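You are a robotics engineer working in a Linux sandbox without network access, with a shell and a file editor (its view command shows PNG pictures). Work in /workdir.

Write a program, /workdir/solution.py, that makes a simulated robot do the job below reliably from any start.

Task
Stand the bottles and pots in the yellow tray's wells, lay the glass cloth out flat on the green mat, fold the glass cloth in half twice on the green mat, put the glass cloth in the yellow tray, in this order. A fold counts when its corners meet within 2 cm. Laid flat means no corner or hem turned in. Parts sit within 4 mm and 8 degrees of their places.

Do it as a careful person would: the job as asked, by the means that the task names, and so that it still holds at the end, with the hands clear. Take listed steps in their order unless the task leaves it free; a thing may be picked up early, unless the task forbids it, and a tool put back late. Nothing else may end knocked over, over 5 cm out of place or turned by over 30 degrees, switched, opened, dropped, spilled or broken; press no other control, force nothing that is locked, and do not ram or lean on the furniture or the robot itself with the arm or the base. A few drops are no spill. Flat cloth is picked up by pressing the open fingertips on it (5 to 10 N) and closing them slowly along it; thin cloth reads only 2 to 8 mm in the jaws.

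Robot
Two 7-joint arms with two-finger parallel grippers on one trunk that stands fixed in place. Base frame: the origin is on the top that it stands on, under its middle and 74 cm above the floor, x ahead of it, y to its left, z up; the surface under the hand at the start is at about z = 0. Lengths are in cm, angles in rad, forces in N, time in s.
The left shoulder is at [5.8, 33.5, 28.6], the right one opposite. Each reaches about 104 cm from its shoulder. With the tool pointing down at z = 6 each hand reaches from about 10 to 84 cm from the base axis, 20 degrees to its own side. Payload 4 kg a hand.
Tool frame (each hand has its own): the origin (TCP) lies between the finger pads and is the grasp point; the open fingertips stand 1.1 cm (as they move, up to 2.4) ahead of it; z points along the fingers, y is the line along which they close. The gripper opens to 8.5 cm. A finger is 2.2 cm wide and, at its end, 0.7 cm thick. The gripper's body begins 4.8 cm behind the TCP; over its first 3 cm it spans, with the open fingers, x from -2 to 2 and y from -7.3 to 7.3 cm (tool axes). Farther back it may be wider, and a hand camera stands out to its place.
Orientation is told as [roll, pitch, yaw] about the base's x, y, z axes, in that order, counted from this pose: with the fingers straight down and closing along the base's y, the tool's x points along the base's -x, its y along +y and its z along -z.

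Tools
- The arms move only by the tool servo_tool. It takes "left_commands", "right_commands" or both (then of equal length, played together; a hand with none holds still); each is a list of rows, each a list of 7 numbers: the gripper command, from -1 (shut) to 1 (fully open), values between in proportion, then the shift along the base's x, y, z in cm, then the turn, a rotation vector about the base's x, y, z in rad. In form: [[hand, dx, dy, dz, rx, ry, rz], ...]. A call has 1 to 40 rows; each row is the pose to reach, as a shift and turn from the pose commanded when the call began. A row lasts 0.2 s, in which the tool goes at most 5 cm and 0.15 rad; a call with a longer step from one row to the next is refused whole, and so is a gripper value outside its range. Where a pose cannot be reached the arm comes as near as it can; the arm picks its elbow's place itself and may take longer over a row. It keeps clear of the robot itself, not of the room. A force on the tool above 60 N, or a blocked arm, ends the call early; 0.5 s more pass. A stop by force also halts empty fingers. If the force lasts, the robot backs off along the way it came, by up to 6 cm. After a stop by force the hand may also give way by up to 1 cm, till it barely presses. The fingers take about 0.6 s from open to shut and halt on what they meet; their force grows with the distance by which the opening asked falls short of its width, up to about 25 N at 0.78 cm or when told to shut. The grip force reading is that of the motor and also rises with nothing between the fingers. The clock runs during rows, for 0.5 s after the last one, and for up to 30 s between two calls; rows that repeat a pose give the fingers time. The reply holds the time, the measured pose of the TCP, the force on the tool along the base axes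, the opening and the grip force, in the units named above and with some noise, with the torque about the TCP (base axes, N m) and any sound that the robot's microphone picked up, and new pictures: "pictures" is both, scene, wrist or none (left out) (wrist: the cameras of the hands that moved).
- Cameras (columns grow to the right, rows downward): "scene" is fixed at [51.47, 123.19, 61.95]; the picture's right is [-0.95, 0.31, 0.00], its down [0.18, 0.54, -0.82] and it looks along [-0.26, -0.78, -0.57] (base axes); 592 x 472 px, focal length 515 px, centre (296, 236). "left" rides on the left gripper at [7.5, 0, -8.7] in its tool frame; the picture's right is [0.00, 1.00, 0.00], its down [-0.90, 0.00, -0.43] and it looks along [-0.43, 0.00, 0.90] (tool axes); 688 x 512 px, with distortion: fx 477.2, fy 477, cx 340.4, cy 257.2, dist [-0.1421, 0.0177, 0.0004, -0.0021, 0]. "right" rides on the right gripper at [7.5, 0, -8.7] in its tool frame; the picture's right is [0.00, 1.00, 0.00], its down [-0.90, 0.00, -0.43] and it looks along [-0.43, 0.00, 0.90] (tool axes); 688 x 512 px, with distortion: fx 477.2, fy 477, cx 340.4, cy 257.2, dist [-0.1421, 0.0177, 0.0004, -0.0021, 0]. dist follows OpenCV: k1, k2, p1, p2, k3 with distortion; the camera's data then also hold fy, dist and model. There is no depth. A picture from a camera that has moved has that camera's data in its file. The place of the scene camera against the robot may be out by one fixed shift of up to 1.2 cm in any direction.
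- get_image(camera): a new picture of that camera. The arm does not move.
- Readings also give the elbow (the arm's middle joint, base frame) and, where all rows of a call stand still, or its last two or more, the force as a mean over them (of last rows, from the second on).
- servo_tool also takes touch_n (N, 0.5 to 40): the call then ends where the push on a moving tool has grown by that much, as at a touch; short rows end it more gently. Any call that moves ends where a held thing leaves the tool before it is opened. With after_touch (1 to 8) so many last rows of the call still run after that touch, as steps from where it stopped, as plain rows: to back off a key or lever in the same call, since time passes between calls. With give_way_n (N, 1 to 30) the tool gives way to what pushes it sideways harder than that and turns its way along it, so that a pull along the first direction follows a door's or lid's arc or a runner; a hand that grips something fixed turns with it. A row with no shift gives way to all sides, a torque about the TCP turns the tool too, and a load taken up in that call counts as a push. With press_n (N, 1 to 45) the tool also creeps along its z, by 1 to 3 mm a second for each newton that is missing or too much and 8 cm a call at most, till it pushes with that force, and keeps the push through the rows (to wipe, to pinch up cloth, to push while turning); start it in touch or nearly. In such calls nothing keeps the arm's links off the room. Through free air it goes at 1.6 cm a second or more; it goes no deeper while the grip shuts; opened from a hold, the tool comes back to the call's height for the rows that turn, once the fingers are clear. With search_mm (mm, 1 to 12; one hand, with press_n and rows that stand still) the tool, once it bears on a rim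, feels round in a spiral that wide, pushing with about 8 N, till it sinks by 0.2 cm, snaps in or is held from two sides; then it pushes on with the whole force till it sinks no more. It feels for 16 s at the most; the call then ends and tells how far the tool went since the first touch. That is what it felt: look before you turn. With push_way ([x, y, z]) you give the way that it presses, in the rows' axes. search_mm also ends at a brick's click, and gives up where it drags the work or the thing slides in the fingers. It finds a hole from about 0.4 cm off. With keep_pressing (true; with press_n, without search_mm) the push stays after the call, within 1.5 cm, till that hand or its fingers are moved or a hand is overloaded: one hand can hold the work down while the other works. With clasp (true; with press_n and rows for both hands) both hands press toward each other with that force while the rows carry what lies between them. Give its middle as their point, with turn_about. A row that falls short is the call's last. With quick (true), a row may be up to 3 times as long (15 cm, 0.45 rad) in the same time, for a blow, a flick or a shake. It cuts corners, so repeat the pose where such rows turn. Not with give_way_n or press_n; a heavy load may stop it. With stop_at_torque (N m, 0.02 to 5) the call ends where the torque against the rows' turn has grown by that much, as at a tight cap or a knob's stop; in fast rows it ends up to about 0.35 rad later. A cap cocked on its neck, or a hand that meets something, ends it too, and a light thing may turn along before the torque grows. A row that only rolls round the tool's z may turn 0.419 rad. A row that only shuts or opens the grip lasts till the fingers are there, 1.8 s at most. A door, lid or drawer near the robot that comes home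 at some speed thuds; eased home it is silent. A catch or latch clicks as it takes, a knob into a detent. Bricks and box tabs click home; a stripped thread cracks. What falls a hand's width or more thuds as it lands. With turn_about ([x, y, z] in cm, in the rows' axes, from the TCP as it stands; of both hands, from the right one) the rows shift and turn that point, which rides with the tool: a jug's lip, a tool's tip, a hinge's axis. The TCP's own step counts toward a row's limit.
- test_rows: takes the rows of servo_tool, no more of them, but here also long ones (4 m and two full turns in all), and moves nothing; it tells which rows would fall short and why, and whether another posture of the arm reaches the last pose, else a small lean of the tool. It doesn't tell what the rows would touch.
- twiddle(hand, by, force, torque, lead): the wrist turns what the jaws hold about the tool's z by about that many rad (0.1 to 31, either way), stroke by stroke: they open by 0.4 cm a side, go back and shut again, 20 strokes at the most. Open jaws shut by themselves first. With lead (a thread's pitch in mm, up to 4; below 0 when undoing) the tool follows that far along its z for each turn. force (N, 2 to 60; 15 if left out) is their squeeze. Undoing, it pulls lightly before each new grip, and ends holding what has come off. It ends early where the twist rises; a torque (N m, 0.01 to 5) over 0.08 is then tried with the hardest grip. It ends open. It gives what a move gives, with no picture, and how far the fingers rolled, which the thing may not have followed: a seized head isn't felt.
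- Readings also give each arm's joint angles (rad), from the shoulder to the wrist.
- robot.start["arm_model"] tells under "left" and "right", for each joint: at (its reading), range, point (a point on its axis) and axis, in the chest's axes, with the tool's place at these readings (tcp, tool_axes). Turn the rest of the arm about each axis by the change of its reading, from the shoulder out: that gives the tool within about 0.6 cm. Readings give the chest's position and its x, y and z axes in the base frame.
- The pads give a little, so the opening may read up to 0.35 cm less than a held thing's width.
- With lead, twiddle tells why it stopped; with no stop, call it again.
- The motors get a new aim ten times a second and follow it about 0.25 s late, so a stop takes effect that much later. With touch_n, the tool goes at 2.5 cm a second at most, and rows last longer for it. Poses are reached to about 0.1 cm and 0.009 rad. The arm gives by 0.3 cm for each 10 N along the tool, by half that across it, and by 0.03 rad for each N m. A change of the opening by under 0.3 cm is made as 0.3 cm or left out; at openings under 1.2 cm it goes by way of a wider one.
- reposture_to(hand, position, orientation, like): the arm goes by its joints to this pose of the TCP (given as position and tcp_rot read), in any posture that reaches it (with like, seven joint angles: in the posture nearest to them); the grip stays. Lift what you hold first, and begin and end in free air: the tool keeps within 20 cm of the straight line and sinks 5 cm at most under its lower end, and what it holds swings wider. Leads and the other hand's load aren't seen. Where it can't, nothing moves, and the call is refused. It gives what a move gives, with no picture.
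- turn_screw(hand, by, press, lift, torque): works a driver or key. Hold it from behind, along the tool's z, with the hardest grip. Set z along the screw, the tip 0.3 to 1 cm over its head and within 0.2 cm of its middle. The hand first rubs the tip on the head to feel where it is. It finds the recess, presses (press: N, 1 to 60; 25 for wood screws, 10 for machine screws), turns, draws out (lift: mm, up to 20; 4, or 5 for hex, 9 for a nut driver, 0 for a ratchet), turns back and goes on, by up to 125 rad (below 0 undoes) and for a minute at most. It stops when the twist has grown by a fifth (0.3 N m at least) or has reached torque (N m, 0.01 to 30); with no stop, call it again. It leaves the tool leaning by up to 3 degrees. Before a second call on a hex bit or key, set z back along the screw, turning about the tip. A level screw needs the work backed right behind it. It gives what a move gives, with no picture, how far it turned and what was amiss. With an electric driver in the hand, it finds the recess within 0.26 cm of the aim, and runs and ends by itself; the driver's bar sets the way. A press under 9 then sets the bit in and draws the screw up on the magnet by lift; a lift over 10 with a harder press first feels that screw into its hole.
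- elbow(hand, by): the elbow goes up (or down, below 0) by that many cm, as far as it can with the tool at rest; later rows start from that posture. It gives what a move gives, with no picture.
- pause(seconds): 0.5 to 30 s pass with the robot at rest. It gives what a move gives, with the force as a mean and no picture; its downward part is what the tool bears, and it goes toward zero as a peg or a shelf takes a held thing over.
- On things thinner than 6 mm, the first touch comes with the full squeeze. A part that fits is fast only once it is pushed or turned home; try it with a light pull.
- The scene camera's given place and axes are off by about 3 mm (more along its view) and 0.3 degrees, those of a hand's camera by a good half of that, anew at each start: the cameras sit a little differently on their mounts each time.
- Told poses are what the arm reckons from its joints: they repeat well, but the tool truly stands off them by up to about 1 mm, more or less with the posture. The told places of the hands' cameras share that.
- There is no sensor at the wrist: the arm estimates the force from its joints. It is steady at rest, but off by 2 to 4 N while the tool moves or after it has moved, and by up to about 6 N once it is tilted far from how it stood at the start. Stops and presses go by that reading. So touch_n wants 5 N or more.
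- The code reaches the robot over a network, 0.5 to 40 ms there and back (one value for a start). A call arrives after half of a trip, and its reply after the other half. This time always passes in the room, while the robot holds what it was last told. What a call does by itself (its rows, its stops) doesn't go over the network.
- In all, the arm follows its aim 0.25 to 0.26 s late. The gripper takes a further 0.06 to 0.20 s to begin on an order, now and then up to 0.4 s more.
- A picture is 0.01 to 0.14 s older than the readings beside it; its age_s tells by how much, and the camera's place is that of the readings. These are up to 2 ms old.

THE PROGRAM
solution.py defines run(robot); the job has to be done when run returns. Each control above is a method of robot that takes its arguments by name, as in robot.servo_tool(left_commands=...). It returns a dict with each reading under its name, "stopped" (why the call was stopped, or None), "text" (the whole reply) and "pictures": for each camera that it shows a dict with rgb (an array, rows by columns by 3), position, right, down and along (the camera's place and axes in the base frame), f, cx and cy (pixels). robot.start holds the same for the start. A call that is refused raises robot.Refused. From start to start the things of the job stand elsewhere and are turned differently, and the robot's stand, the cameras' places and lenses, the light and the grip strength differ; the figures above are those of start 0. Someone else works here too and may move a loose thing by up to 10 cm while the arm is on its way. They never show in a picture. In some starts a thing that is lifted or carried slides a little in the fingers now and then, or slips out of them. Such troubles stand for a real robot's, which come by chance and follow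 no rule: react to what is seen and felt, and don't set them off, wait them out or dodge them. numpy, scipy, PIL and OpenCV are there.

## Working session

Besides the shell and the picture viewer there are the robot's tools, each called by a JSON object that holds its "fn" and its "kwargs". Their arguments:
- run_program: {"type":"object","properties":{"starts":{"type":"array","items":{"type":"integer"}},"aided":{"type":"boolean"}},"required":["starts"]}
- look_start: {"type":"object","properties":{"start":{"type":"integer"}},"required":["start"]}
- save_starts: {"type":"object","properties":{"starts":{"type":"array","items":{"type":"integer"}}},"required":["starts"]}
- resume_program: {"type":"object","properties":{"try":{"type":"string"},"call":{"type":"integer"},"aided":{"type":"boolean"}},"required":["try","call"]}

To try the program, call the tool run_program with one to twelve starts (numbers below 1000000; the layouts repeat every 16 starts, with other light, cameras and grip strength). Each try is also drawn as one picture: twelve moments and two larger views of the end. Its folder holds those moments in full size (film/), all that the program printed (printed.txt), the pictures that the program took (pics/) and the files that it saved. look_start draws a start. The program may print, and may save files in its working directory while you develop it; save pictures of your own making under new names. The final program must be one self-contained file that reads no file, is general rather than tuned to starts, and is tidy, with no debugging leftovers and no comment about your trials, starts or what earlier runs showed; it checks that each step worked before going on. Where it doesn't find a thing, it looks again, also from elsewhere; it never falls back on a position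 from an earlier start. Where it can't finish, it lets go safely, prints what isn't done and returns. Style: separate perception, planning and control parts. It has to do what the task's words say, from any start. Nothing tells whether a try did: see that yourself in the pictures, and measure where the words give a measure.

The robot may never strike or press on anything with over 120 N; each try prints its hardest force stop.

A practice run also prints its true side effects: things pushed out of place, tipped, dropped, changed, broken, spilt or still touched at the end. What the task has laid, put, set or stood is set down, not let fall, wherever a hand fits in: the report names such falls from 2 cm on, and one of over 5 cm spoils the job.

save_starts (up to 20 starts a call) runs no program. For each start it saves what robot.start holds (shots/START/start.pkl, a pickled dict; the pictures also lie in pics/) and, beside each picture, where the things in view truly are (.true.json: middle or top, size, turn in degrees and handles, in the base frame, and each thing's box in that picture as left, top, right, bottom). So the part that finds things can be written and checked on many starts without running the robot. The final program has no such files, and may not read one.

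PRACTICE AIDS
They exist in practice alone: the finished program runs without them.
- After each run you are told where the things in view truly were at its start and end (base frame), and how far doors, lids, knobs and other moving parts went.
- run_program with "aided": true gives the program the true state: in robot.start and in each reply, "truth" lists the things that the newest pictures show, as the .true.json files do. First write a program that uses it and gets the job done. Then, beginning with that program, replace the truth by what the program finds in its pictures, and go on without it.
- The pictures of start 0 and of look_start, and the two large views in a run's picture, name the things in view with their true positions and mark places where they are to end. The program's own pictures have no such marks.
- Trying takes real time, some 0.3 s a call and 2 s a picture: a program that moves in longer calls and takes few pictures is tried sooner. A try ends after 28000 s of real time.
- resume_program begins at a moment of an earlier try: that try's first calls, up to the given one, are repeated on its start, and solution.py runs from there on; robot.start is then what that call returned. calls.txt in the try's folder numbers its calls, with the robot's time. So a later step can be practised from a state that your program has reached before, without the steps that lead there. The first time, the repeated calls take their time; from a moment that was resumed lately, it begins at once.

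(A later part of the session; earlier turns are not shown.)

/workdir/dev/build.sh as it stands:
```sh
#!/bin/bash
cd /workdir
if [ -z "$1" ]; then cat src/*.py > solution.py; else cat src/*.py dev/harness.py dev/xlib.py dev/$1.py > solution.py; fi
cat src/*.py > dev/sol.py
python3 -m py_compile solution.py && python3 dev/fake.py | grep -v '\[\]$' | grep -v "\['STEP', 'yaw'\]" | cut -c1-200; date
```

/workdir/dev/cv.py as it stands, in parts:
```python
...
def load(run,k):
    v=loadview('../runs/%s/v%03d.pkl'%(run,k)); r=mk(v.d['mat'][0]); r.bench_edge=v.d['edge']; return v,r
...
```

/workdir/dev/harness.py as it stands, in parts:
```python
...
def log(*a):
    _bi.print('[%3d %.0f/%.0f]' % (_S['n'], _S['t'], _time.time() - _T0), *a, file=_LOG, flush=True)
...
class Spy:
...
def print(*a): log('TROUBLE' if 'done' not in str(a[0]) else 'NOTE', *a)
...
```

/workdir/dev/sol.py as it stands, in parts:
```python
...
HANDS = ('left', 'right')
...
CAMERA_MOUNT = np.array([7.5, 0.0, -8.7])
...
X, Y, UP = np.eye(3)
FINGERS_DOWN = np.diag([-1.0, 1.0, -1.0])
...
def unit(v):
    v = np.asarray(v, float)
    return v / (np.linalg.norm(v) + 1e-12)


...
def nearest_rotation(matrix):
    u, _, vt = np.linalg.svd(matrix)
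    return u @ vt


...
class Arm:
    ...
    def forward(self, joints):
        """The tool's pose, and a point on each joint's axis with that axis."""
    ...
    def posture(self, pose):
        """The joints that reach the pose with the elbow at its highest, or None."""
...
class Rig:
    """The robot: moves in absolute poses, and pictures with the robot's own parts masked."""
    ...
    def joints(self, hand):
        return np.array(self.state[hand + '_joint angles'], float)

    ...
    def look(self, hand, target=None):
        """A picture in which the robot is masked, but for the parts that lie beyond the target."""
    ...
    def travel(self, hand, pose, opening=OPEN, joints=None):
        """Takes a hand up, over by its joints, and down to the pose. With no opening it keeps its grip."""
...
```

```bash
cd /workdir; cat dev/harness.py dev/lg2.py; cat dev/cv2_.py; grep -l "blocked" runs/06*/log.txt runs/05*/log.txt; ls runs/063_start19 | head -20
```

```text
# ---------------------------------------------------------------- development harness
import builtins as _bi, time as _time, traceback as _tb, pickle as _pk
np.set_printoptions(precision=2, suppress=True, linewidth=200)
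_LOG = open('log.txt', 'a'); _T0 = _time.time(); _S = {'t': 0, 'n': 0, 'truth': {}, 'k': 0}
def log(*a):
    _bi.print('[%3d %.0f/%.0f]' % (_S['n'], _S['t'], _time.time() - _T0), *a, file=_LOG, flush=True)
_ARM = {'left': {'at': [-0.42132, 0.4482, 0.39008, 1.32279, -0.16773, 1.40237, -2.33717], 'range': [[-3.05433, 3.05433], [-2.19911, 2.19911], [-3.05433, 3.05433], [0.03491, 2.53073], [-3.05433, 3.05433], [-2.04204, 2.04204], [-3.05433, 3.05433]], 'point': [[6.0, 33.0, -12.83], [5.78, 33.49, 0.0], [13.84, 37.8, 18.96], [22.6, 41.08, 37.82], [37.29, 55.44, 34.23], [44.55, 62.95, 32.46], [44.56, 62.94, 15.71]], 'axis': [[0.0, 0.0, -1.0], [-0.409, 0.9125, 0.0], [0.3954, 0.1772, 0.9012], [-0.6909, 0.7039, 0.1648], [0.6837, 0.7103, -0.1672], [-0.7204, 0.6935, 0.0002], [0.0001, 0.0004, -1.0]], 'slides': [False, False, False, False, False, False, False], 'tcp': [44.56, 62.95, 1.51], 'tool_axes': [[-1.0, 0.0001, -0.0001], [0.0001, 1.0, 0.0004], [0.0001, 0.0004, -1.0]]}, 'right': {'at': [0.8861, 0.40108, 0.05637, 1.23325, -0.02129, 1.50639, 2.30872], 'range': [[-3.05433, 3.05433], [-2.19911, 2.19911], [-3.05433, 3.05433], [0.03491, 2.53073], [-3.05433, 3.05433], [-2.04204, 2.04204], [-3.05433, 3.05433]], 'point': [[6.0, -33.0, -12.83], [6.42, -33.34, 0.0], [12.11, -27.38, 19.37], [16.83, -20.59, 38.73], [30.35, -4.77, 37.4], [37.45, 3.06, 36.73], [37.47, 3.08, 19.99]], 'axis': [[0.0, 0.0, 1.0], [-0.7746, 0.6325, 0.0], [-0.2469, -0.3024, -0.9206], [-0.7405, 0.6717, -0.022], [-0.6715, -0.7383, 0.063], [-0.7398, 0.6728, -0.0008], [-0.0016, -0.0005, 1.0]], 'slides': [False, False, False, False, False, False, False], 'tcp': [37.49, 3.09, 5.78], 'tool_axes': [[-1.0, 0.0002, -0.0016], [0.0002, 1.0, 0.0005], [0.0016, 0.0005, -1.0]]}}
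class Spy:
    def __init__(self, robot):
        self.r = robot; self.start = robot.start; self.Refused = robot.Refused
        self.note(robot.start)
        _S['key'] = round(truth('hardener bottle').get('centre', [0, 0])[1] * 10)
        self.resumed = robot.start.get('time', 0) > 1
        if 'arm_model' not in self.start: self.start = dict(self.start, arm_model=_ARM)
    def note(self, r):
        _S['t'] = r.get('time', _S['t'])
        if 'left_joint angles' in r: _S['joints'] = r['left_joint angles'], r['right_joint angles']
        if isinstance(r.get('truth'), list):
            for t in r['truth']:
                _S['truth'][t['name'] + ('_top' if 'top' in t else '')] = t
    def __getattr__(self, name):
        def call(**kw):
            try:
                r = getattr(self.r, name)(**kw)
            except self.r.Refused as e:
                log('REFUSED', name, e, kw if name != 'servo_tool' else '', _S.get('joints')); raise
            if name != 'test_rows': _S['n'] += 1
            self.note(r)
            extra = [l for l in r['text'].split('\n') if any(w in l for w in ('reach', 'sound', 'heard', 'left the', 'search', 'felt', 'slid', 'slip'))]
            if r.get('stopped') or extra:
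                log('  .', name, str(r.get('stopped'))[:95], ' | '.join(extra)[:200], r.get('left_position'), r.get('right_position'))
            return r
        return call
def truth(name):
    return _S['truth'].get(name, {})
def _short(v):
    if isinstance(v, Container): return v.name
    if isinstance(v, Frame): return 'F(%s %.3f)' % (v.origin, v.yaw)
    if isinstance(v, View): return 'view'
    if callable(v): return 'f'
    if isinstance(v, Cloth): return 'cloth'
    if isinstance(v, np.ndarray): return str(v) if v.size < 9 else 'arr'
    if isinstance(v, (float, np.floating)): return '%.2f' % v
    if isinstance(v, (tuple, list, set)): return '(' + ', '.join(_short(x) for x in list(v)[:6]) + ')'
    if isinstance(v, dict): return '{' + ', '.join('%s: %s' % (_short(k), _short(x)) for k, x in v.items()) + '}'
    return str(v)[:100]
def trace(owner, name, skip=0, after=None):
    f = owner[name] if isinstance(owner, dict) else getattr(owner, name)
    def g(*a, **k):
        try:
            r = f(*a, **k)
        except Trouble as e:
            log(name, 'TROUBLE', e); raise
        log(name, _short(a[skip:]), '->', _short(r), after(a, r) if after else '')
        return r
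    if isinstance(owner, dict): owner[name] = g
    else: setattr(owner, name, g)
_look = Rig.look
def _spy_look(self, hand, target=None):
    v = _look(self, hand, target)
    _S['k'] += 1; v.k = _S['k']
    ok, clear = cv2.imencode('.png', v.clear)
    ok, rgb = cv2.imencode('.png', v.rgb)
    _pk.dump(dict(rgb=rgb, clear=clear, axes=v.axes, eye=v.eye, focal=v.focal, centre=v.centre, dist=v.dist, mat_colour=self.mat_colour[hand], n=_S['n'], hand=hand,
                  truth=dict(_S['truth']), poses={h: self.pose(h) for h in HANDS}, openings={h: self.opening(h) for h in HANDS}, mat=self.room.mat and (self.room.mat.origin, self.room.mat.yaw), edge=self.room.bench_edge), open('v%03d.pkl' % v.k, 'wb'))
    return v
Rig.look = _spy_look
G = globals()
for n in ('find_mat', 'find_tray', 'mount_error_from'): trace(G, n, 1)
trace(G, 'plan_holds', 1)
for n in ('take', 'insert', 'put_aside', 'bring_out'):
    trace(Packer, n, 1, lambda a, r: (a[0].rig.opening('left'), a[0].rig.pose('left')[0], [(truth(k.name).get('centre'), truth(k.name).get('tilt')) for k in a if isinstance(k, Container)]))
def cloth_truth():
    t = truth('glass cloth'); return (t.get('lies_open'), t.get('own_corners'))
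trace(Folder, 'look_at_cloth', 1, lambda a, r: ('v%d' % _S['k'], int(r.area), int(sum(t.square for t in r.tips)), _short(tuple(r.as_rectangle(a[0].room.bench_edge))[:2] + tuple(r.as_rectangle(a[0].room.bench_edge))[3:]), cloth_truth()))
trace(Folder, 'look_closely', 3, lambda a, r: 'v%d' % _S['k'])
_plan_lay = plan_lay
def plan_lay(room, pickup, goals):
    t = _time.time(); r = _plan_lay(room, pickup, goals)
    log('PICKUP', pickup.name.replace(' ', '_'), bool(r), [g[0].xy for g in pickup.grips], r and _short(r[1]), 'r%.1f %.1fs' % (pickup.rating, _time.time() - t))
    return r
def snap(rig, hand, tag):
    rig.look(hand)
    log('SNAP', 'v%d' % _S['k'], tag, rig.opening(hand), rig.pose(hand)[0], cloth_truth())
_perform = Folder.perform
def _spy_perform(self, plan, *a, **k):
    if plan: log('PERFORM', {h: (_short(p.grip.xy), _short(p.hold), _short(p.poses[-1][0]), _short(p.poses[-1][1][:2, 2])) for h, p in plan[0].items()})
    return _perform(self, plan, *a, **k)
Folder.perform = _spy_perform
_pinch = Folder.pinch
def _spy_pinch(self, parts):
    try: return _pinch(self, parts)
    finally:
        log('PINCH', [self.rig.opening(h) for h in parts])
        if SNAPS:
            for h in parts: snap(self.rig, h, 'pinched-' + h[0])
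Folder.pinch = _spy_pinch
_unpinch = Folder.unpinch
def _spy_unpinch(self, parts):
    log('LANDED', [self.rig.opening(h) for h in parts])
    if SNAPS:
        for h in parts: snap(self.rig, h, 'landed-' + h[0])
    _unpinch(self, parts)
Folder.unpinch = _spy_unpinch
_persist = persist
def print(*a): log('TROUBLE' if 'done' not in str(a[0]) else 'NOTE', *a)
def persist(step, recover, tries):
    if step.__qualname__.startswith('Folder'): log('BEGUN'); tries = CLOTH_TRIES
    return _persist(step, recover, tries)
CLOTH_TRIES = 40
_run = run
def run(robot):
    try: _run(Spy(robot))
    except Exception: log(_tb.format_exc())
trace(Scout, 'check_wells', 1, lambda a, r: (len(a[0].packed), [(truth(k.name).get('centre'), truth(k.name).get('tilt')) for k in CONTAINERS]))
def resumed(robot, mat, mount=(0, 0, 0)):
    spy = Spy(robot); scout = Scout(Rig(spy)); room = scout.room
    room.mat = Frame(np.array(mat, float), 0); room.bench_edge = mat[0] + 24; room.tray = Frame(np.array(mat) + [5, 34.5], 0)
    room.board_votes[[i for i, p in enumerate(BOARD_PLACES) if abs(p.origin[0] + 26.1) < .3 and p.origin[1] == 2 and p.yaw == 0][0]] = 1
    scout.packed = set(CONTAINERS)
    for k in CONTAINERS: room.standing[k] = room.well_foot(k)
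    scout.rig.mount_error['left'] = np.r_[mount, 0, 0, 0][:6]
    log('BEGUN')
    return scout

def gaps():
    c = np.array(truth('glass cloth').get('own_corners', np.zeros((4, 3))))
    return np.sort(cdist(c, c)[np.triu_indices(4, 1)]), c[:, 2]
_let_go = Folder.let_go
def _spy_let_go(self, hands):
    _let_go(self, hands)
    if SNAPS:
        for h in hands: snap(self.rig, h, 'risen-' + h[0])
Folder.let_go = _spy_let_go
SNAPS = False
trace(Folder, 'folds_seen', 9, lambda a, r: 'gaps %s z %s' % gaps())

_iron = Folder.iron
def _spy_iron(self, parts, stroke):
    log('IRON', {h: (_short(p.grip.xy), _short(p.hold)) for h, p in parts.items()}, 'crimp' if stroke is CRIMPING else 'iron'); _iron(self, parts, stroke)
trace(Folder, 'look_at_corner', 1, lambda a, r: 'v%d %s' % (_S['k'], true_corner(a[1])))
Folder.iron = _spy_iron
import os as _os, re as _re
_m = _re.search(r'start(\d+)', _os.getcwd()); START = int(_m.group(1)) if _m else -1

_slide = Folder.slide
def _spy_slide(self, parts):
    if parts: log('SLIDE', {h: (_short(p.grip.xy), _short(p.hold), _short(p.poses[-1][0])) for h, p in parts.items()})
    _slide(self, parts)
Folder.slide = _spy_slide
_ease = Rig.ease
def _spy_ease(self, goals, opening):
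    def pics(tag):
        for h in goals: state(self, tag + '-' + h[0], h)
    if SNAPS: pics('before%.0f' % opening)
    r = _ease(self, goals, opening); log('EASE', opening, [self.opening(h) for h in goals])
    if SNAPS: pics('after%.0f' % opening)
    return r
Rig.ease = _spy_ease

def true_corner(xy):
    if not truth('glass cloth'): return ''
    c = cs(); i = int(np.argmin(norm(c[:, :2] - xy))); tip, inward = ideal(i)
    return 'c%d inset %.2f z %.2f' % (i, (c[i, :2] - tip) @ inward, c[i, 2])
"""lg2.py pattern: compact story of the cloth stage"""
import sys,glob,re,ast,numpy as np
def nums(s): return [float(x) for x in re.findall(r'-?\d+\.?\d*(?:e-?\d+)?',s)]
for pat in sys.argv[1:]:
  for run in sorted(glob.glob('/workdir/runs/'+pat),key=lambda r:(r.split('_start')[0],int(r.split('start')[1]))):
    out=[]; begun=False; C=None; nx=0
    for l in open(run+'/log.txt'):
        b=l.split('] ',1)[-1].strip()
        if b.startswith('BEGUN'): begun=True; out.append('T'+l.split(']')[0].split()[-1].split('/')[0])
        if not begun:
            if b.startswith('TROUBLE') or 'REFUSED' in b: out.append('!'+b[8:50].split(';')[0])
            continue
        if b.startswith('look_at_cloth') and '->' in b:
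            m=re.search(r"'v(\d+)', (\d+), ",b); t=re.search(r"\((\d[\d.]*), (\[\[.*\]\])\)",b)
            C=np.array(ast.literal_eval(t.group(2))) if t else None
            sh=nums(b.split("'(F(")[1].split("'")[0]); out.append('\n  v%s A%s'%(m.group(1),m.group(2)))
            if sh[5]<2.6 and int(m.group(2))>880 or sh[5]<1.7: out.append('%.1fx%.1f m%.1f b%s'%(sh[3],sh[4],sh[5],'/'.join('%.0f'%(10*x) for x in sh[6:10])))
        elif b.startswith('folds_seen'):
            f=b.split('-> ')[1].split()[0]
            if f!='None':
                g=nums(b.split('gaps')[1].split('z')[0]); out.append('F'+f+('' if f=='0' else ' g%.1f'%(g[1] if f=='1' else g[5])))
        elif b.startswith('PICKUP'):
            if b.split()[2]!='True': nx+=1; continue
            xy=np.array([nums(x) for x in re.findall(r'array\(\[([^\]]*)\]',b)]); g=nums(b.split('F(')[1])
            s='x%d '%nx*(nx>0)+b.split()[1]; nx=0
            if C is not None and b.split()[1]!='crease':
                d=np.linalg.norm(xy[:,None]-C[None,:,:2],axis=-1); k=d.argmin(1)
                s+='(%s%s)'%('' if len(k)==1 else ['same ','','diag ',''][(k[0]-k[1])%4],'/'.join('%.0f'%x for x in d.min(1)))
            out.append(s+' r%.1f>%s%.0f'%(g[3],'M' if g[1]>25 and abs(g[2])<.1 else 'h',g[2]/np.pi*2))
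        elif b.startswith('PINCH'): out.append('p'+'/'.join('%.0f'%(100*x) for x in nums(b)))
        elif b.startswith('LANDED'):
            if min(nums(b))<0.1: out.append('LOST'+'/'.join('%.0f'%(100*x) for x in nums(b)))
        elif b.startswith('IRON'): out.append(b.split()[-1][:5]+'(%.0f,%.0f)'%tuple(nums(b.split('[')[1])[:2]))
        elif b.startswith('look_at_corner') and '->' in b:
            n=nums(b.split('->')[1]); out.append('o%.0f'%(10*n[0])+('[%.0f,%.0f]'%(10*n[3],10*n[4]) if len(n)>3 and (n[0]>0.55 or n[4]>0.75 or n[3]>0.6) else ''))
        elif b.startswith('SLIDE'): out.append('slide')
        elif b.startswith('EASE 0'): out.append('edge'+b[8:].replace(' ',''))
        elif b.startswith('TROUBLE'): out.append('!'+b[8:70].split(';')[0])
        elif b.startswith('REFUSED'): out.append('REF')
        elif b.startswith('NOTE'): out.append(b[5:14])
        elif b.startswith('. '): out.append('<'+('slip' if 'held thing' in b else b[13:60])+'>')
        elif 'Error' in l: out.append(l.strip())
    print(run.split('/')[-1],' '.join(out).replace(' \n  ',' | '))
from cv import *
import glob
rows=[]
for run in sorted(glob.glob('../runs/06[23]_*')):
    run=run.split('/')[-1]
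    for l in open('../runs/%s/log.txt'%run):
        m=re.search(r'look_at_corner \(\[(.*?)\]\) -> (\S+) v(\d+) c(\d) inset (\S+) z (\S+)',l)
        if not m: continue
        xy=np.array([float(x) for x in m.group(1).split()]); v,r=load(run,int(m.group(3))); c=find_cloth(v,r.cloth_ground,xy,15.0)
        C=np.array(v.d['truth']['glass cloth']['own_corners']); q=C[int(m.group(4))]; inward=unit(C.mean(0)[:2]-xy)
        near=c.points[norm(c.points-xy)<5]; tip=near[np.argmin((near-xy)@inward)]
        rows.append((float(m.group(6)),float(m.group(5)),run[9:]+':'+m.group(3),'%s%s'%('BF'[int(inward[0]<0)],'RL'[int(inward[1]<0)]),float(m.group(2)),c.distance(xy),(tip-xy)@inward,(q[:2]-xy)@inward))
for r in sorted(rows,key=lambda r:-r[5]): print('z%.1f in%5.2f %-6s %s old%5.2f dist%5.2f ext%5.2f truein%5.2f'%r)
runs/063_start19/log.txt
runs/063_start20/log.txt
runs/063_start21/log.txt
runs/063_start29/log.txt
runs/054_start0/log.txt
runs/054_start4/log.txt
runs/054_start5/log.txt
calls.txt
film
film.png
log.txt
pics
printed.txt
solution.py
v001.pkl
v002.pkl
v003.pkl
v004.pkl
v005.pkl
v006.pkl
v007.pkl
v008.pkl
v009.pkl
v010.pkl
v011.pkl
v012.pkl
v013.pkl
```

View /workdir/start0/pics/000_scene.png

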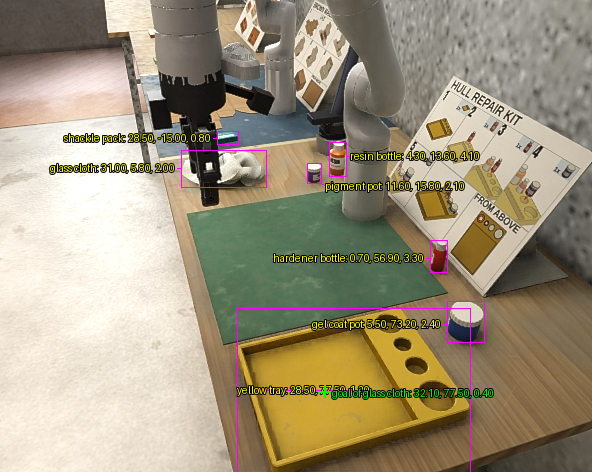

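```bash
cd /workdir; grep -H "blocked" runs/0[3-6]*/log.txt | cut -c1-260; grep -i -m3 "blocked" runs/063_start19/calls.txt | cut -c1-400; sed -n 1,5p runs/063_start19/calls.txt | cut -c1-300; cat runs/063_start19/printed.txt | cut -c1-600 | head
```

```text
runs/054_start0/log.txt:[203 446/782]   . servo_tool stopped in row 2 (left hand): the arm was blocked (upper arm on something outside); the command  [10.65, 18.45, 34.14] [9.91, -4.82, 33.96]
runs/054_start0/log.txt:[204 446/784]   . servo_tool stopped in row 2 (left hand): the arm was blocked (upper arm on something outside); the command  [10.27, 18.5, 34.17] [9.34, -4.79, 34.06]
runs/054_start0/log.txt:[205 447/786]   . servo_tool stopped in row 2 (left hand): the arm was blocked (upper arm on something outside); the command  [9.9, 18.49, 34.24] [8.87, -4.89, 34.05]
runs/054_start0/log.txt:[421 960/1860]   . servo_tool stopped in row 37 (left hand): the arm was blocked (forearm on something outside); the commande  [11.65, 18.99, 34.07] [11.26, -4.95, 34.24]
runs/054_start0/log.txt:[422 961/1864]   . servo_tool stopped in row 3 (left hand): the arm was blocked (forearm on something outside); the commanded  [10.99, 19.05, 34.04] [10.35, -5.03, 34.06]
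runs/054_start0/log.txt:[423 962/1867]   . servo_tool stopped in row 2 (left hand): the arm was blocked (forearm on something outside); the commanded  [10.43, 19.16, 34.01] [9.54, -4.89, 34.09]
runs/054_start4/log.txt:[311 699/1303]   . servo_tool stopped in row 37 (left hand): the arm was blocked (upper arm on something outside); the comman  [12.22, 19.44, 34.1] [11.04, -4.17, 34.06]
runs/054_start4/log.txt:[312 701/1307]   . servo_tool stopped in row 2 (left hand): the arm was blocked (upper arm on something outside); the command  [12.27, 19.43, 34.08] [10.28, -4.14, 34.03]
runs/054_start4/log.txt:[313 702/1310]   . servo_tool stopped in row 2 (left hand): the arm was blocked (upper arm on something outside); the command  [10.97, 19.34, 34.06] [9.63, -4.2, 34.08]
runs/054_start4/log.txt:[601 1352/2667]   . servo_tool stopped in row 38 (left hand): the arm was blocked (upper arm on something outside); the comman  [11.07, 18.36, 34.1] [9.78, -4.59, 33.98]
runs/054_start4/log.txt:[602 1353/2669]   . servo_tool stopped in row 2 (left hand): the arm was blocked (upper arm on something outside); the command  [10.66, 18.49, 34.09] [9.22, -4.54, 34.1]
runs/054_start4/log.txt:[603 1354/2672]   . servo_tool stopped in row 2 (left hand): the arm was blocked (upper arm on something outside); the command  [10.42, 18.52, 34.09] [8.84, -4.58, 34.06]
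runs/054_start5/log.txt:[133 257/493]   . servo_tool stopped in row 6 (left hand): the arm was blocked (forearm on something outside); the commanded  [14.92, 10.33, 19.97] [38.05, -44.94, 29.96]
runs/063_start19/log.txt:[375 778/1452]   . servo_tool stopped in row 1 (left hand): the arm was blocked (upper arm on something outside); the command  [4.62, 70.89, 24.24] [38.0, -44.99, 30.09]
runs/063_start20/log.txt:[339 758/1635]   . servo_tool stopped in row 36 (left hand): the arm was blocked (forearm on something outside); the commande  [5.35, 17.3, 34.56] [6.62, -1.29, 34.67]
runs/063_start21/log.txt:[471 1010/1679]   . servo_tool stopped in row 17 (left hand): the arm was blocked (hand on something outside); the commanded p  [48.27, 42.39, 1.57] [48.34, 23.14, 1.18]
runs/063_start21/log.txt:[471 1010/1679] TROUBLE a hand did not get there (stopped in row 17 (left hand): the arm was blocked (hand on something outside); the commanded pose is now the measured one); looking again
runs/063_start29/log.txt:[133 253/375]   . servo_tool stopped in row 6 (left hand): the arm was blocked (forearm on something outside); the commanded  [8.02, 14.1, 35.26] [12.33, 2.42, 35.38]
runs/063_start29/log.txt:[233 502/1016]   . servo_tool stopped in row 3 (left hand): the arm was blocked (forearm on something outside); the commanded  [8.34, 15.02, 34.35] [6.84, -1.45, 34.35]
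1 2.0 s servo_tool
2 7.7 s reposture_to
3 10.1 s servo_tool
4 10.9 s servo_tool
5 15.2 s reposture_to
```

```bash
cd /workdir; cat > dev/x30.py <<'E'
def run(robot):
    spy = Spy(robot); rig = Rig(spy)
    def aimed(eye, target):
        along = unit(np.array(target, float) - eye); right = unit(np.cross(along, UP)); down = np.cross(along, right)
        cam = np.array([[0, 1, 0], [-0.903, 0, -0.43], [-0.43, 0, 0.903]])
        axes = np.array([right, down, along]).T @ nearest_rotation(cam)
        return np.array(eye, float) - axes @ CAMERA_MOUNT, axes
    for hand, eye, target in (('left', (45, 45, 60), (-5, 0, 60)), ('left', (50, 25, 70), (-5, 20, 70)), ('right', (45, -35, 60), (-5, 10, 65))):
        pose = aimed(np.array(eye, float), target)
        angles = Rotation.from_matrix(pose[1] @ FINGERS_DOWN).as_euler('xyz')
        if hand == 'left': rig.travel('right', rig.room.parking['right'])
        else: rig.travel('left', rig.room.parking['left'])
        try:
            rig.state = spy.reposture_to(hand=hand, position=pose[0].tolist(), orientation=angles.tolist()); rig.aim[hand] = rig.pose(hand)
            rig.look(hand)
        except Exception as e: log(e)
E
dev/build.sh x30; grep -n "13[0-4] " runs/054_start5/log.txt | cut -c1-300 | head
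```

```text
unused: ['begin', 'both', 'do_cloth', 'drag', 'filmed', 'fold2_watch', 'level_axes', 'pinch_corner', 'press_corner', 'rel', 'scene', 'shake', 'side_camera', 'slerp', 'swivel', 'tips_at', 'variant', 'w
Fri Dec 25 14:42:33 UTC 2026
33:[133 257/493]   . servo_tool stopped in row 6 (left hand): the arm was blocked (forearm on something outside); the commanded  [14.92, 10.33, 19.97] [38.05, -44.94, 29.96]
```

{"fn": "run_program", "kwargs": {"starts": [0], "aided": true}}

```text
start 0: the program ran to its end; ended at 17 s after 10 calls; force stops 0; side effects: none; picture: runs/064_start0/film.png
truly, at the start (base frame, cm): resin bottle middle [4.3, 13.6, 4.1], turned 131.0 degrees; hardener bottle middle [0.7, 56.9, 3.3], turned 13.0 degrees; pigment pot middle [11.6, 15.8, 2.1], turned -127.0 degrees; gel coat pot middle [5.5, 73.2, 2.4], turned -13.0 degrees; glass cloth middle [31.0, 5.8, 2.0], its own corners [[25.6, 0.7, 0.9], [28.2, 13.8, 0.1], [24.0, 10.5, 3.4], [41.3, -0.9, 0.1]], 27% lying open; green mat top [23.5, 43.0, 0.3], turned -90.0 degrees; yellow tray top [32.1, 77.5, 0.4], turned -90.0 degrees; yellow tray middle [28.5, 77.5, 1.2], turned 90.0 degrees; shackle pack middle [28.5, -15.0, 0.8], turned 5.0 degrees
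truly, at the end (base frame, cm): resin bottle middle [4.3, 13.6, 4.1], turned 131.0 degrees; hardener bottle middle [0.7, 56.9, 3.3], turned 13.0 degrees; pigment pot middle [11.6, 15.8, 2.1], turned -127.0 degrees; gel coat pot middle [5.5, 73.2, 2.4], turned -13.0 degrees; glass cloth middle [31.0, 5.8, 2.0], its own corners [[25.6, 0.7, 0.9], [28.2, 13.8, 0.1], [24.0, 10.5, 3.4], [41.3, -0.9, 0.1]], 27% lying open; green mat top [23.5, 43.0, 0.3], turned -90.0 degrees; yellow tray top [32.1, 77.5, 0.4], turned -90.0 degrees; brown mailer front wall middle [40.5, -46.0, 0.2], turned to 0.0 degrees (shut 90.0, open 0.0); brown mailer middle [32.0, -46.0, 0.2], turned 90.0 degrees; brown mailer right front ear middle [40.4, -34.6, 0.2], turned to -0.0 degrees (shut 90.0, open 0.0); brown mailer left front ear middle [40.4, -57.4, 0.2], turned to -0.0 degrees (shut 90.0, open 0.0); brown mailer right outer wall middle [32.0, -33.5, 0.2], turned to -0.0 degrees (shut 90.0, open 0.0); brown mailer back wall middle [23.4, -46.0, 0.2], turned to -0.0 degrees (shut 90.0, open 0.0); brown mailer left outer wall middle [32.0, -58.5, 0.2], turned to -0.0 degrees (shut 90.0, open 0.0); brown mailer right wall top middle [32.0, -30.0, 0.2], turned to 0.0 degrees (shut 90.0, open 0.0); brown mailer right back ear middle [23.6, -34.6, 0.2], turned to 0.0 degrees (shut 90.0, open 0.0)
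truly, parts that move: brown mailer right front ear turns from 90 (shut) to 0 (open) degrees: -0 at the start, -0 to -0 on the way, -0 at the end; brown mailer right inner wall turns from 90 (shut) to 0 (open) degrees: 0 at the start, 0 to 0 on the way, 0 at the end; brown mailer right wall top turns from 90 (shut) to 0 (open) degrees: 0 at the start, 0 to 0 on the way, 0 at the end; brown mailer right outer wall turns from 90 (shut) to 0 (open) degrees: -0 at the start, -0 to -0 on the way, -0 at the end; brown mailer right back ear turns from 90 (shut) to 0 (open) degrees: 0 at the start, 0 to 0 on the way, 0 at the end; brown mailer back wall turns from 90 (shut) to 0 (open) degrees: -0 at the start, -0 to -0 on the way, -0 at the end; brown mailer lid turns from 90 (shut) to 0 (open) degrees: -0 at the start, -0 to -0 on the way, -0 at the end; brown mailer right lid wing turns from 90 (shut) to 0 (open) degrees: 0 at the start, 0 to 0 on the way, 0 at the end
```

```bash
cd /workdir/runs/064_start0; cat log.txt | cut -c1-200; ls pics; python3 -c "
import cv2,glob,numpy as np
ims=[cv2.imread(f) for f in sorted(glob.glob('pics/*.png')) if not '000' in f]
cv2.imwrite('/tmp/m.png',np.hstack([cv2.resize(i,None,fx=.8,fy=.8) for i in ims]))"; cd ..; sed -n 25,36p 054_start5/log.txt | cut -c1-250
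```

```text
[  3 8/6] REFUSED reposture_to it found no way there; nothing moved {'hand': 'left', 'position': [36.76475548302503, 37.58827993472253, 56.96896825823703], 'orientation': [3.1415926535892296, 1.126377
[  3 8/6] it found no way there; nothing moved
[  4 9/6] REFUSED reposture_to it found no way there; nothing moved {'hand': 'left', 'position': [38.9661123937756, 23.996919308525055, 66.96896825823703], 'orientation': [3.1415926535897265, 1.126377
[  4 9/6] it found no way there; nothing moved
[  7 16/11] REFUSED reposture_to it found no way there; nothing moved {'hand': 'right', 'position': [36.62041131643176, -27.458370184788585, 57.79856564383421], 'orientation': [-3.1415926535892873, 1.
[  7 16/11] it found no way there; nothing moved
000_left.json
000_left.png
000_right.json
000_right.png
000_scene.json
000_scene.png
[113 205/339] look_at_cloth () -> cloth ('v24', 279, np.int64(1), '(F([31.98  2.07] -0.139), [18.71 17.17], 4.03, [ 5.54 -0.01  3.88  2.27])', (0.28, [[26.4, 1.2, 2.8], [26.2, 9.3, 1.5], [26.7, 8.5, 1.8], [39.9, -8.0, 0.1]]))
[113 205/339] folds_seen () -> None gaps [ 0.99  7.37  8.21 16.56 21.2  22.11] z [2.8 1.5 1.8 0.1]
[113 205/340] PICKUP pair True [array([24.98,  3.85]), array([38.19, -5.29])] F([14.11  2.06] 0.000) r1.6 1.4s
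[113 205/340] PERFORM {'left': ('[24.98  3.85]', '(1.82, 0.25)', '[19.11  8.47  3.3 ]', '[0.17 0.18]'), 'right': ('[38.88 -4.96]', '(3.42, -0.45)', '[19.82 -5.13  3.34]', '[-0.32  0.3 ]')}
[118 217/355] look_closely () -> [-0.08 -0.03] v25
[119 217/357] look_closely () -> [-1.78  0.42] v26
[122 223/387] PINCH [0.7, 0.38]
[125 239/470] LANDED [0.45, 0.19]
[133 257/493]   . servo_tool stopped in row 6 (left hand): the arm was blocked (forearm on something outside); the commanded  [14.92, 10.33, 19.97] [38.05, -44.94, 29.96]
[137 264/501] look_at_cloth () -> cloth ('v27', 572, np.int64(2), '(F([24.34  3.99] 0.208), [25.39 22.92], 2.88, [0.19 0.97 3.66 2.54])', (0.58, [[12.7, 5.4, 2.5], [33.2, 14.1, 2.1], [41.4, -1.2, 0.1], [11.6, -9.7, 0.1]]))
[137 264/501] folds_seen () -> None gaps [15.33 17.47 22.27 29.55 30.99 32.2 ] z [2.5 2.1 0.1 0.1]
[137 264/505] PICKUP hem False [array([14.06, -7.27]), array([38.34, -0.22])] None r6.3 4.4sTraceback (most recent call last):
  File "<string>", line 4, in <module>
    cv2.imwrite('/tmp/m.png',np.hstack([cv2.resize(i,None,fx=.8,fy=.8) for i in ims]))
                             ~~~~~~~~~^^^^^^^^^^^^^^^^^^^^^^^^^^^^^^^^^^^^^^^^^^^^^^^
    return _nx.concatenate(arrs, 1, dtype=dtype, casting=casting)
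           ~~~~~~~~~~~~~~~^^^^^^^^^^^^^^^^^^^^^^^^^^^^^^^^^^^^^^^
ValueError: need at least one array to concatenate
```

View /tmp/m.png

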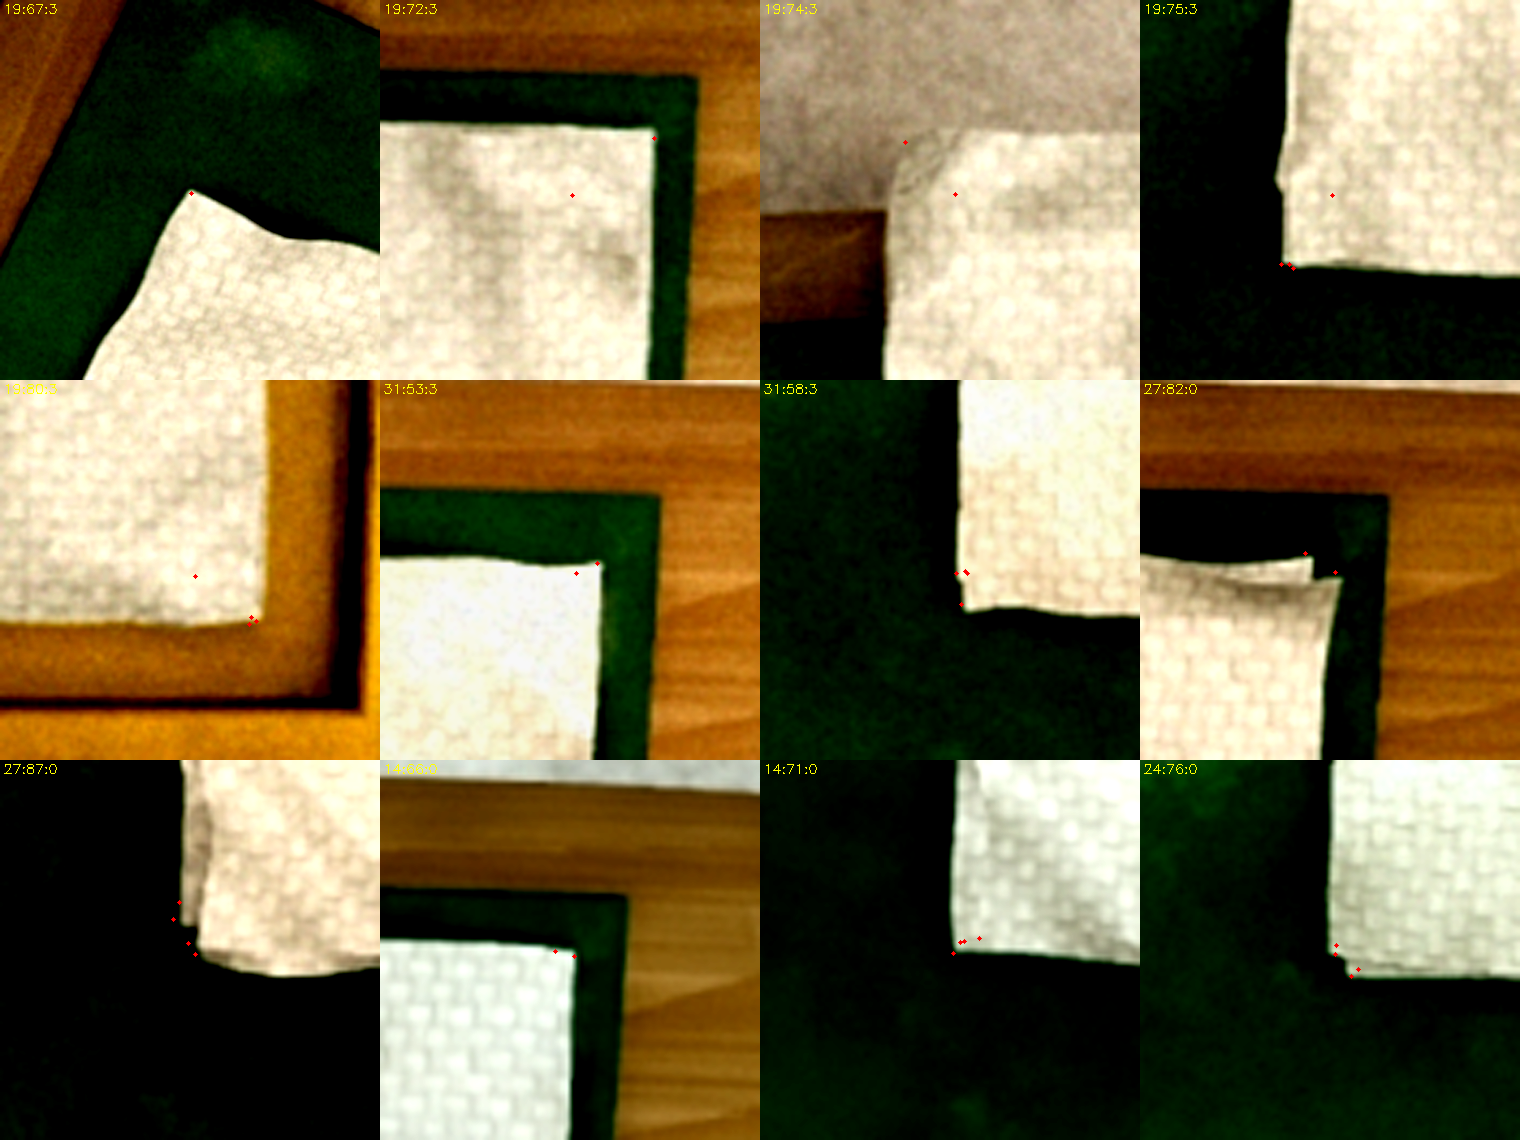

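```bash
cd /workdir; cat > dev/x30.py <<'E'
def run(robot):
    spy = Spy(robot); rig = Rig(spy)
    s = robot.start
    for h in HANDS:
        log(h, s[h + '_position'], s[h + '_tcp_rot'], s[h + '_joint angles'], s[h + '_elbow'], s[h + '_force'], rig.arms[h].forward(rig.joints(h))[1], rig.arms[h].posture(rig.pose(h)))
    log(s['text'])
    robot.get_image(camera='scene')
E
dev/build.sh x30 >/dev/null; sed -n 125,140p runs/063_start29/calls.txt;  grep -n "^\[1[23][0-9] " runs/063_start29/log.txt | cut -c1-260
```

```text
125 234.4 s servo_tool
126 234.4 s get_image
127 234.6 s get_image
128 235.8 s servo_tool
129 237.5 s servo_tool
130 241.0 s servo_tool
131 241.9 s servo_tool
132 250.5 s servo_tool
133 252.9 s servo_tool
134 261.5 s servo_tool
135 262.4 s servo_tool
136 268.5 s servo_tool
137 270.0 s servo_tool
138 271.3 s servo_tool
139 272.2 s servo_tool
140 273.5 s servo_tool
29:[123 229/300] REFUSED reposture_to it found no way there; nothing moved {'hand': 'left', 'position': [46.529204689495614, 3.544760566488396, 20.00001078722903], 'orientation': [-1.7507367140456864e-06, -0.44999942151672334, 3.129598170605977], 'like': [0.49
30:[126 234/305] look_closely () -> [ 0.73 -1.59] v25
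31:[127 234/306] look_closely () -> [-0.    0.25] v26
32:[130 241/326] PINCH [0.86, 0.2]
33:[133 253/375]   . servo_tool stopped in row 6 (left hand): the arm was blocked (forearm on something outside); the commanded  [8.02, 14.1, 35.26] [12.33, 2.42, 35.38]
34:[137 270/432] TROUBLE the hands were held up with the cloth; looking again
```

{"fn": "resume_program", "kwargs": {"try": "063_start29", "call": 133, "aided": true}}

```text
start 29: the program ran to its end; ended at 253 s after 1 calls; force stops 0; side effects: glass cloth is still touched; picture: runs/065_start29/film.png
truly, at the start (base frame, cm): resin bottle middle [13.1, 1.8, 4.1], turned 10.0 degrees; hardener bottle middle [-1.5, 76.4, 3.3], turned 62.0 degrees; pigment pot middle [5.7, 10.4, 2.1], turned -71.0 degrees; gel coat pot middle [6.6, 83.9, 2.4], turned -43.0 degrees; glass cloth middle [33.6, 8.7, 2.0], its own corners [[31.4, 5.5, 1.4], [30.2, 15.8, 0.1], [27.4, 11.5, 3.3], [43.5, -0.2, 0.2]], 23% lying open; green mat top [23.5, 43.0, 0.3], turned -90.0 degrees; yellow tray top [32.1, 77.5, 0.4], turned -90.0 degrees; shackle pack middle [28.5, -15.0, 0.8], turned 5.0 degrees; brown mailer right inner wall middle [32.0, -26.6, 0.2], turned to 0.0 degrees (shut 90.0, open 0.0); yellow tray middle [28.5, 77.5, 1.2], turned 90.0 degrees
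truly, at the end (base frame, cm): resin bottle middle [17.9, 69.6, 4.5], turned 131.0 degrees; hardener bottle middle [18.0, 74.6, 3.7], turned 42.0 degrees; pigment pot middle [17.9, 78.9, 2.5], turned 3.0 degrees; gel coat pot middle [18.0, 84.8, 2.8], turned -58.0 degrees; glass cloth middle [10.3, 5.1, 29.7], its own corners [[13.8, 3.6, 31.3], [10.8, -2.5, 25.3], [4.1, 1.0, 16.8], [9.3, 16.3, 31.0]], 17% lying open; green mat top [23.5, 43.0, 0.3], turned -90.0 degrees; yellow tray top [32.3, 77.4, 0.4], turned -90.0 degrees; shackle pack middle [28.5, -15.0, 0.8], turned 5.0 degrees
truly, parts that move: brown mailer right inner wall turns from 90 (shut) to 0 (open) degrees: 0 at the start, 0 to 0 on the way, 0 at the end
```

```bash
cd /workdir/runs/065_start29; cat log.txt | cut -c1-420 | head -60; ls pics | tail -3; cp pics/$(ls pics | grep scene.png | tail -1) /tmp/m.png
```

```text
[  0 253/319] left [8.09, 14.12, 35.33] [-0.15, -0.236, -0.997] [0.396, -0.604, -0.323, 2.082, -0.398, 1.463, -2.8] [-16.01, 42.81, 63.11] [-0.6, -0.7, -1.5] [[  5.98  33.    15.74]
 [  6.19  33.5   28.57]
 [ -4.6   38.69  45.89]
 [-16.    42.81  63.09]
 [ -0.18  29.28  64.38]
 [  8.05  22.65  65.09]
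 [  8.05  18.05  48.99]] [ 1.37 -0.52  0.    2.09 -0.06  1.3   2.8 ]
[  0 253/319] right [12.37, 2.37, 35.52] [0.341, 0.017, -0.077] [1.206, -0.12, -0.105, 1.873, -0.101, 1.059, 1.784] [4.72, -38.0, 70.3] [0.8, -0.8, 0.5] [[  5.98 -33.    15.74]
 [  6.48 -33.19  28.57]
 [  6.18 -35.77  49.46]
 [  4.66 -37.96  70.34]
 [  9.37 -18.    66.54]
 [ 12.06  -7.94  64.62]
 [ 12.21  -2.36  48.82]] [ 1.33 -0.12  0.    1.87 -0.08  1.06  1.76]
[  0 253/319] time: 252.8
left_position: [8.09, 14.12, 35.33]
left_tcp_rot: [-0.15, -0.236, -0.997]
left_force: [-0.6, -0.7, -1.5]
left_wrist_torque: [-0.06, -0.11, 0.32]
left_opening: 0.2
left_finger_force: 23.1
left_joint angles: [0.396, -0.604, -0.323, 2.082, -0.398, 1.463, -2.8]
left_elbow: [-16.01, 42.81, 63.11]
right_position: [12.37, 2.37, 35.52]
right_tcp_rot: [0.341, 0.017, -0.077]
right_force: [0.8, -0.8, 0.5]
right_wrist_torque: [-0.09, 0.17, 0.01]
right_opening: 0.59
right_finger_force: 4.0
right_joint angles: [1.206, -0.12, -0.105, 1.873, -0.101, 1.059, 1.784]
right_elbow: [4.72, -38.0, 70.3]
left joints allow a turn about the tool's z of: [6.283, -1.222]
right joints allow a turn about the tool's z of: [5.934, -1.222]
the left forearm leant on something, up to 72 N
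chest position: [-0.02, -0.0, 28.57]
chest axes: [[1.0, 0.0, 0.0], [0.0, 1.0, 0.0], [0.0, 0.0, 1.0]]
hardest press of base, trunk or arm so far: 71 N
stops so far: 1
stopped in row 6 (left hand): the arm was blocked (forearm on something outside); the commanded pose is now the measured one
163_scene.json
163_scene.png
```

View /tmp/m.png

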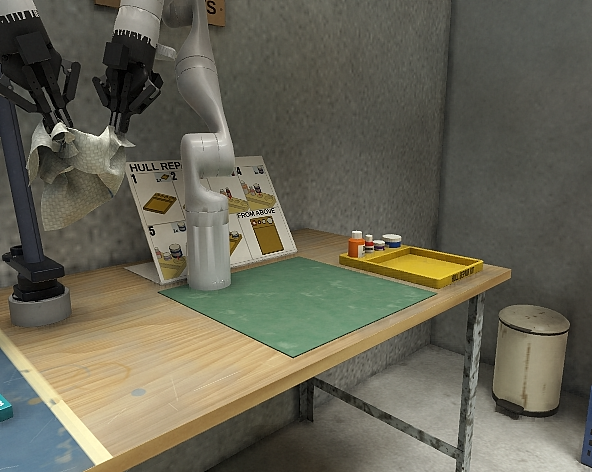

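```bash
cd /workdir/runs/065_start29; python3 - <<'E'
import json,numpy as np,cv2
j=json.load(open('pics/163_scene.json')); print({k:j[k] for k in j if k!='rgb'})
p=np.array(j['position']);R=np.array([j['right'],j['down'],j['along']])
def ray(u,v): return np.array([(u-j['cx'])/j['f'],(v-j['cy'])/j['f'],1])@R
for u,v in ((305,229),(120,268),(60,279),(510,269),(293,356)):
    r=ray(u,v); print(u,v,p-r*p[2]/r[2])
for u,v in ((224,25),(224,0),(150,22)):
    r=ray(u,v); print('sign at x=-22',u,v,p+r*(-22-p[0])/r[0])
im=cv2.imread('pics/163_scene.png'); cv2.imwrite('/tmp/m.png',cv2.resize(im[0:320,0:400],None,fx=2.5,fy=2.5,interpolation=cv2.INTER_CUBIC))
E
cd /workdir; ls shots | head -30; ls shots/0 shots/0/pics
```

```text
{'position': [93.24, -24.2, 33.38], 'right': [0.696, 0.718, 0.0], 'down': [0.1544, -0.1497, -0.9766], 'along': [-0.7012, 0.6798, -0.2151], 'f': 479.7, 'cx': 296.0, 'cy': 236.0, 'age_s': 0.107}
305 229 [-21.49983484  91.38086145   0.        ]
120 268 [-19.46811048  24.20382775   0.        ]
60 279 [-20.33930788  10.33829491   0.        ]
510 269 [48.29502188 92.84508218  0.        ]
293 356 [44.78125882 22.14672436  0.        ]
sign at x=-22 224 25 [-22.          59.94715889  61.67165985]
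sign at x=-22 224 0 [-22.          60.19892912  68.06625957]
sign at x=-22 150 22 [-22.          37.77400745  59.26709019]
0
1
10
11
12
13
14
15
2
3
4
5
6
7
8
9
shots/0:
pics
start.pkl

shots/0/pics:
000_left.json
000_left.png
000_left.true.json
000_right.json
000_right.png
000_right.true.json
000_scene.json
000_scene.png
000_scene.true.json
```

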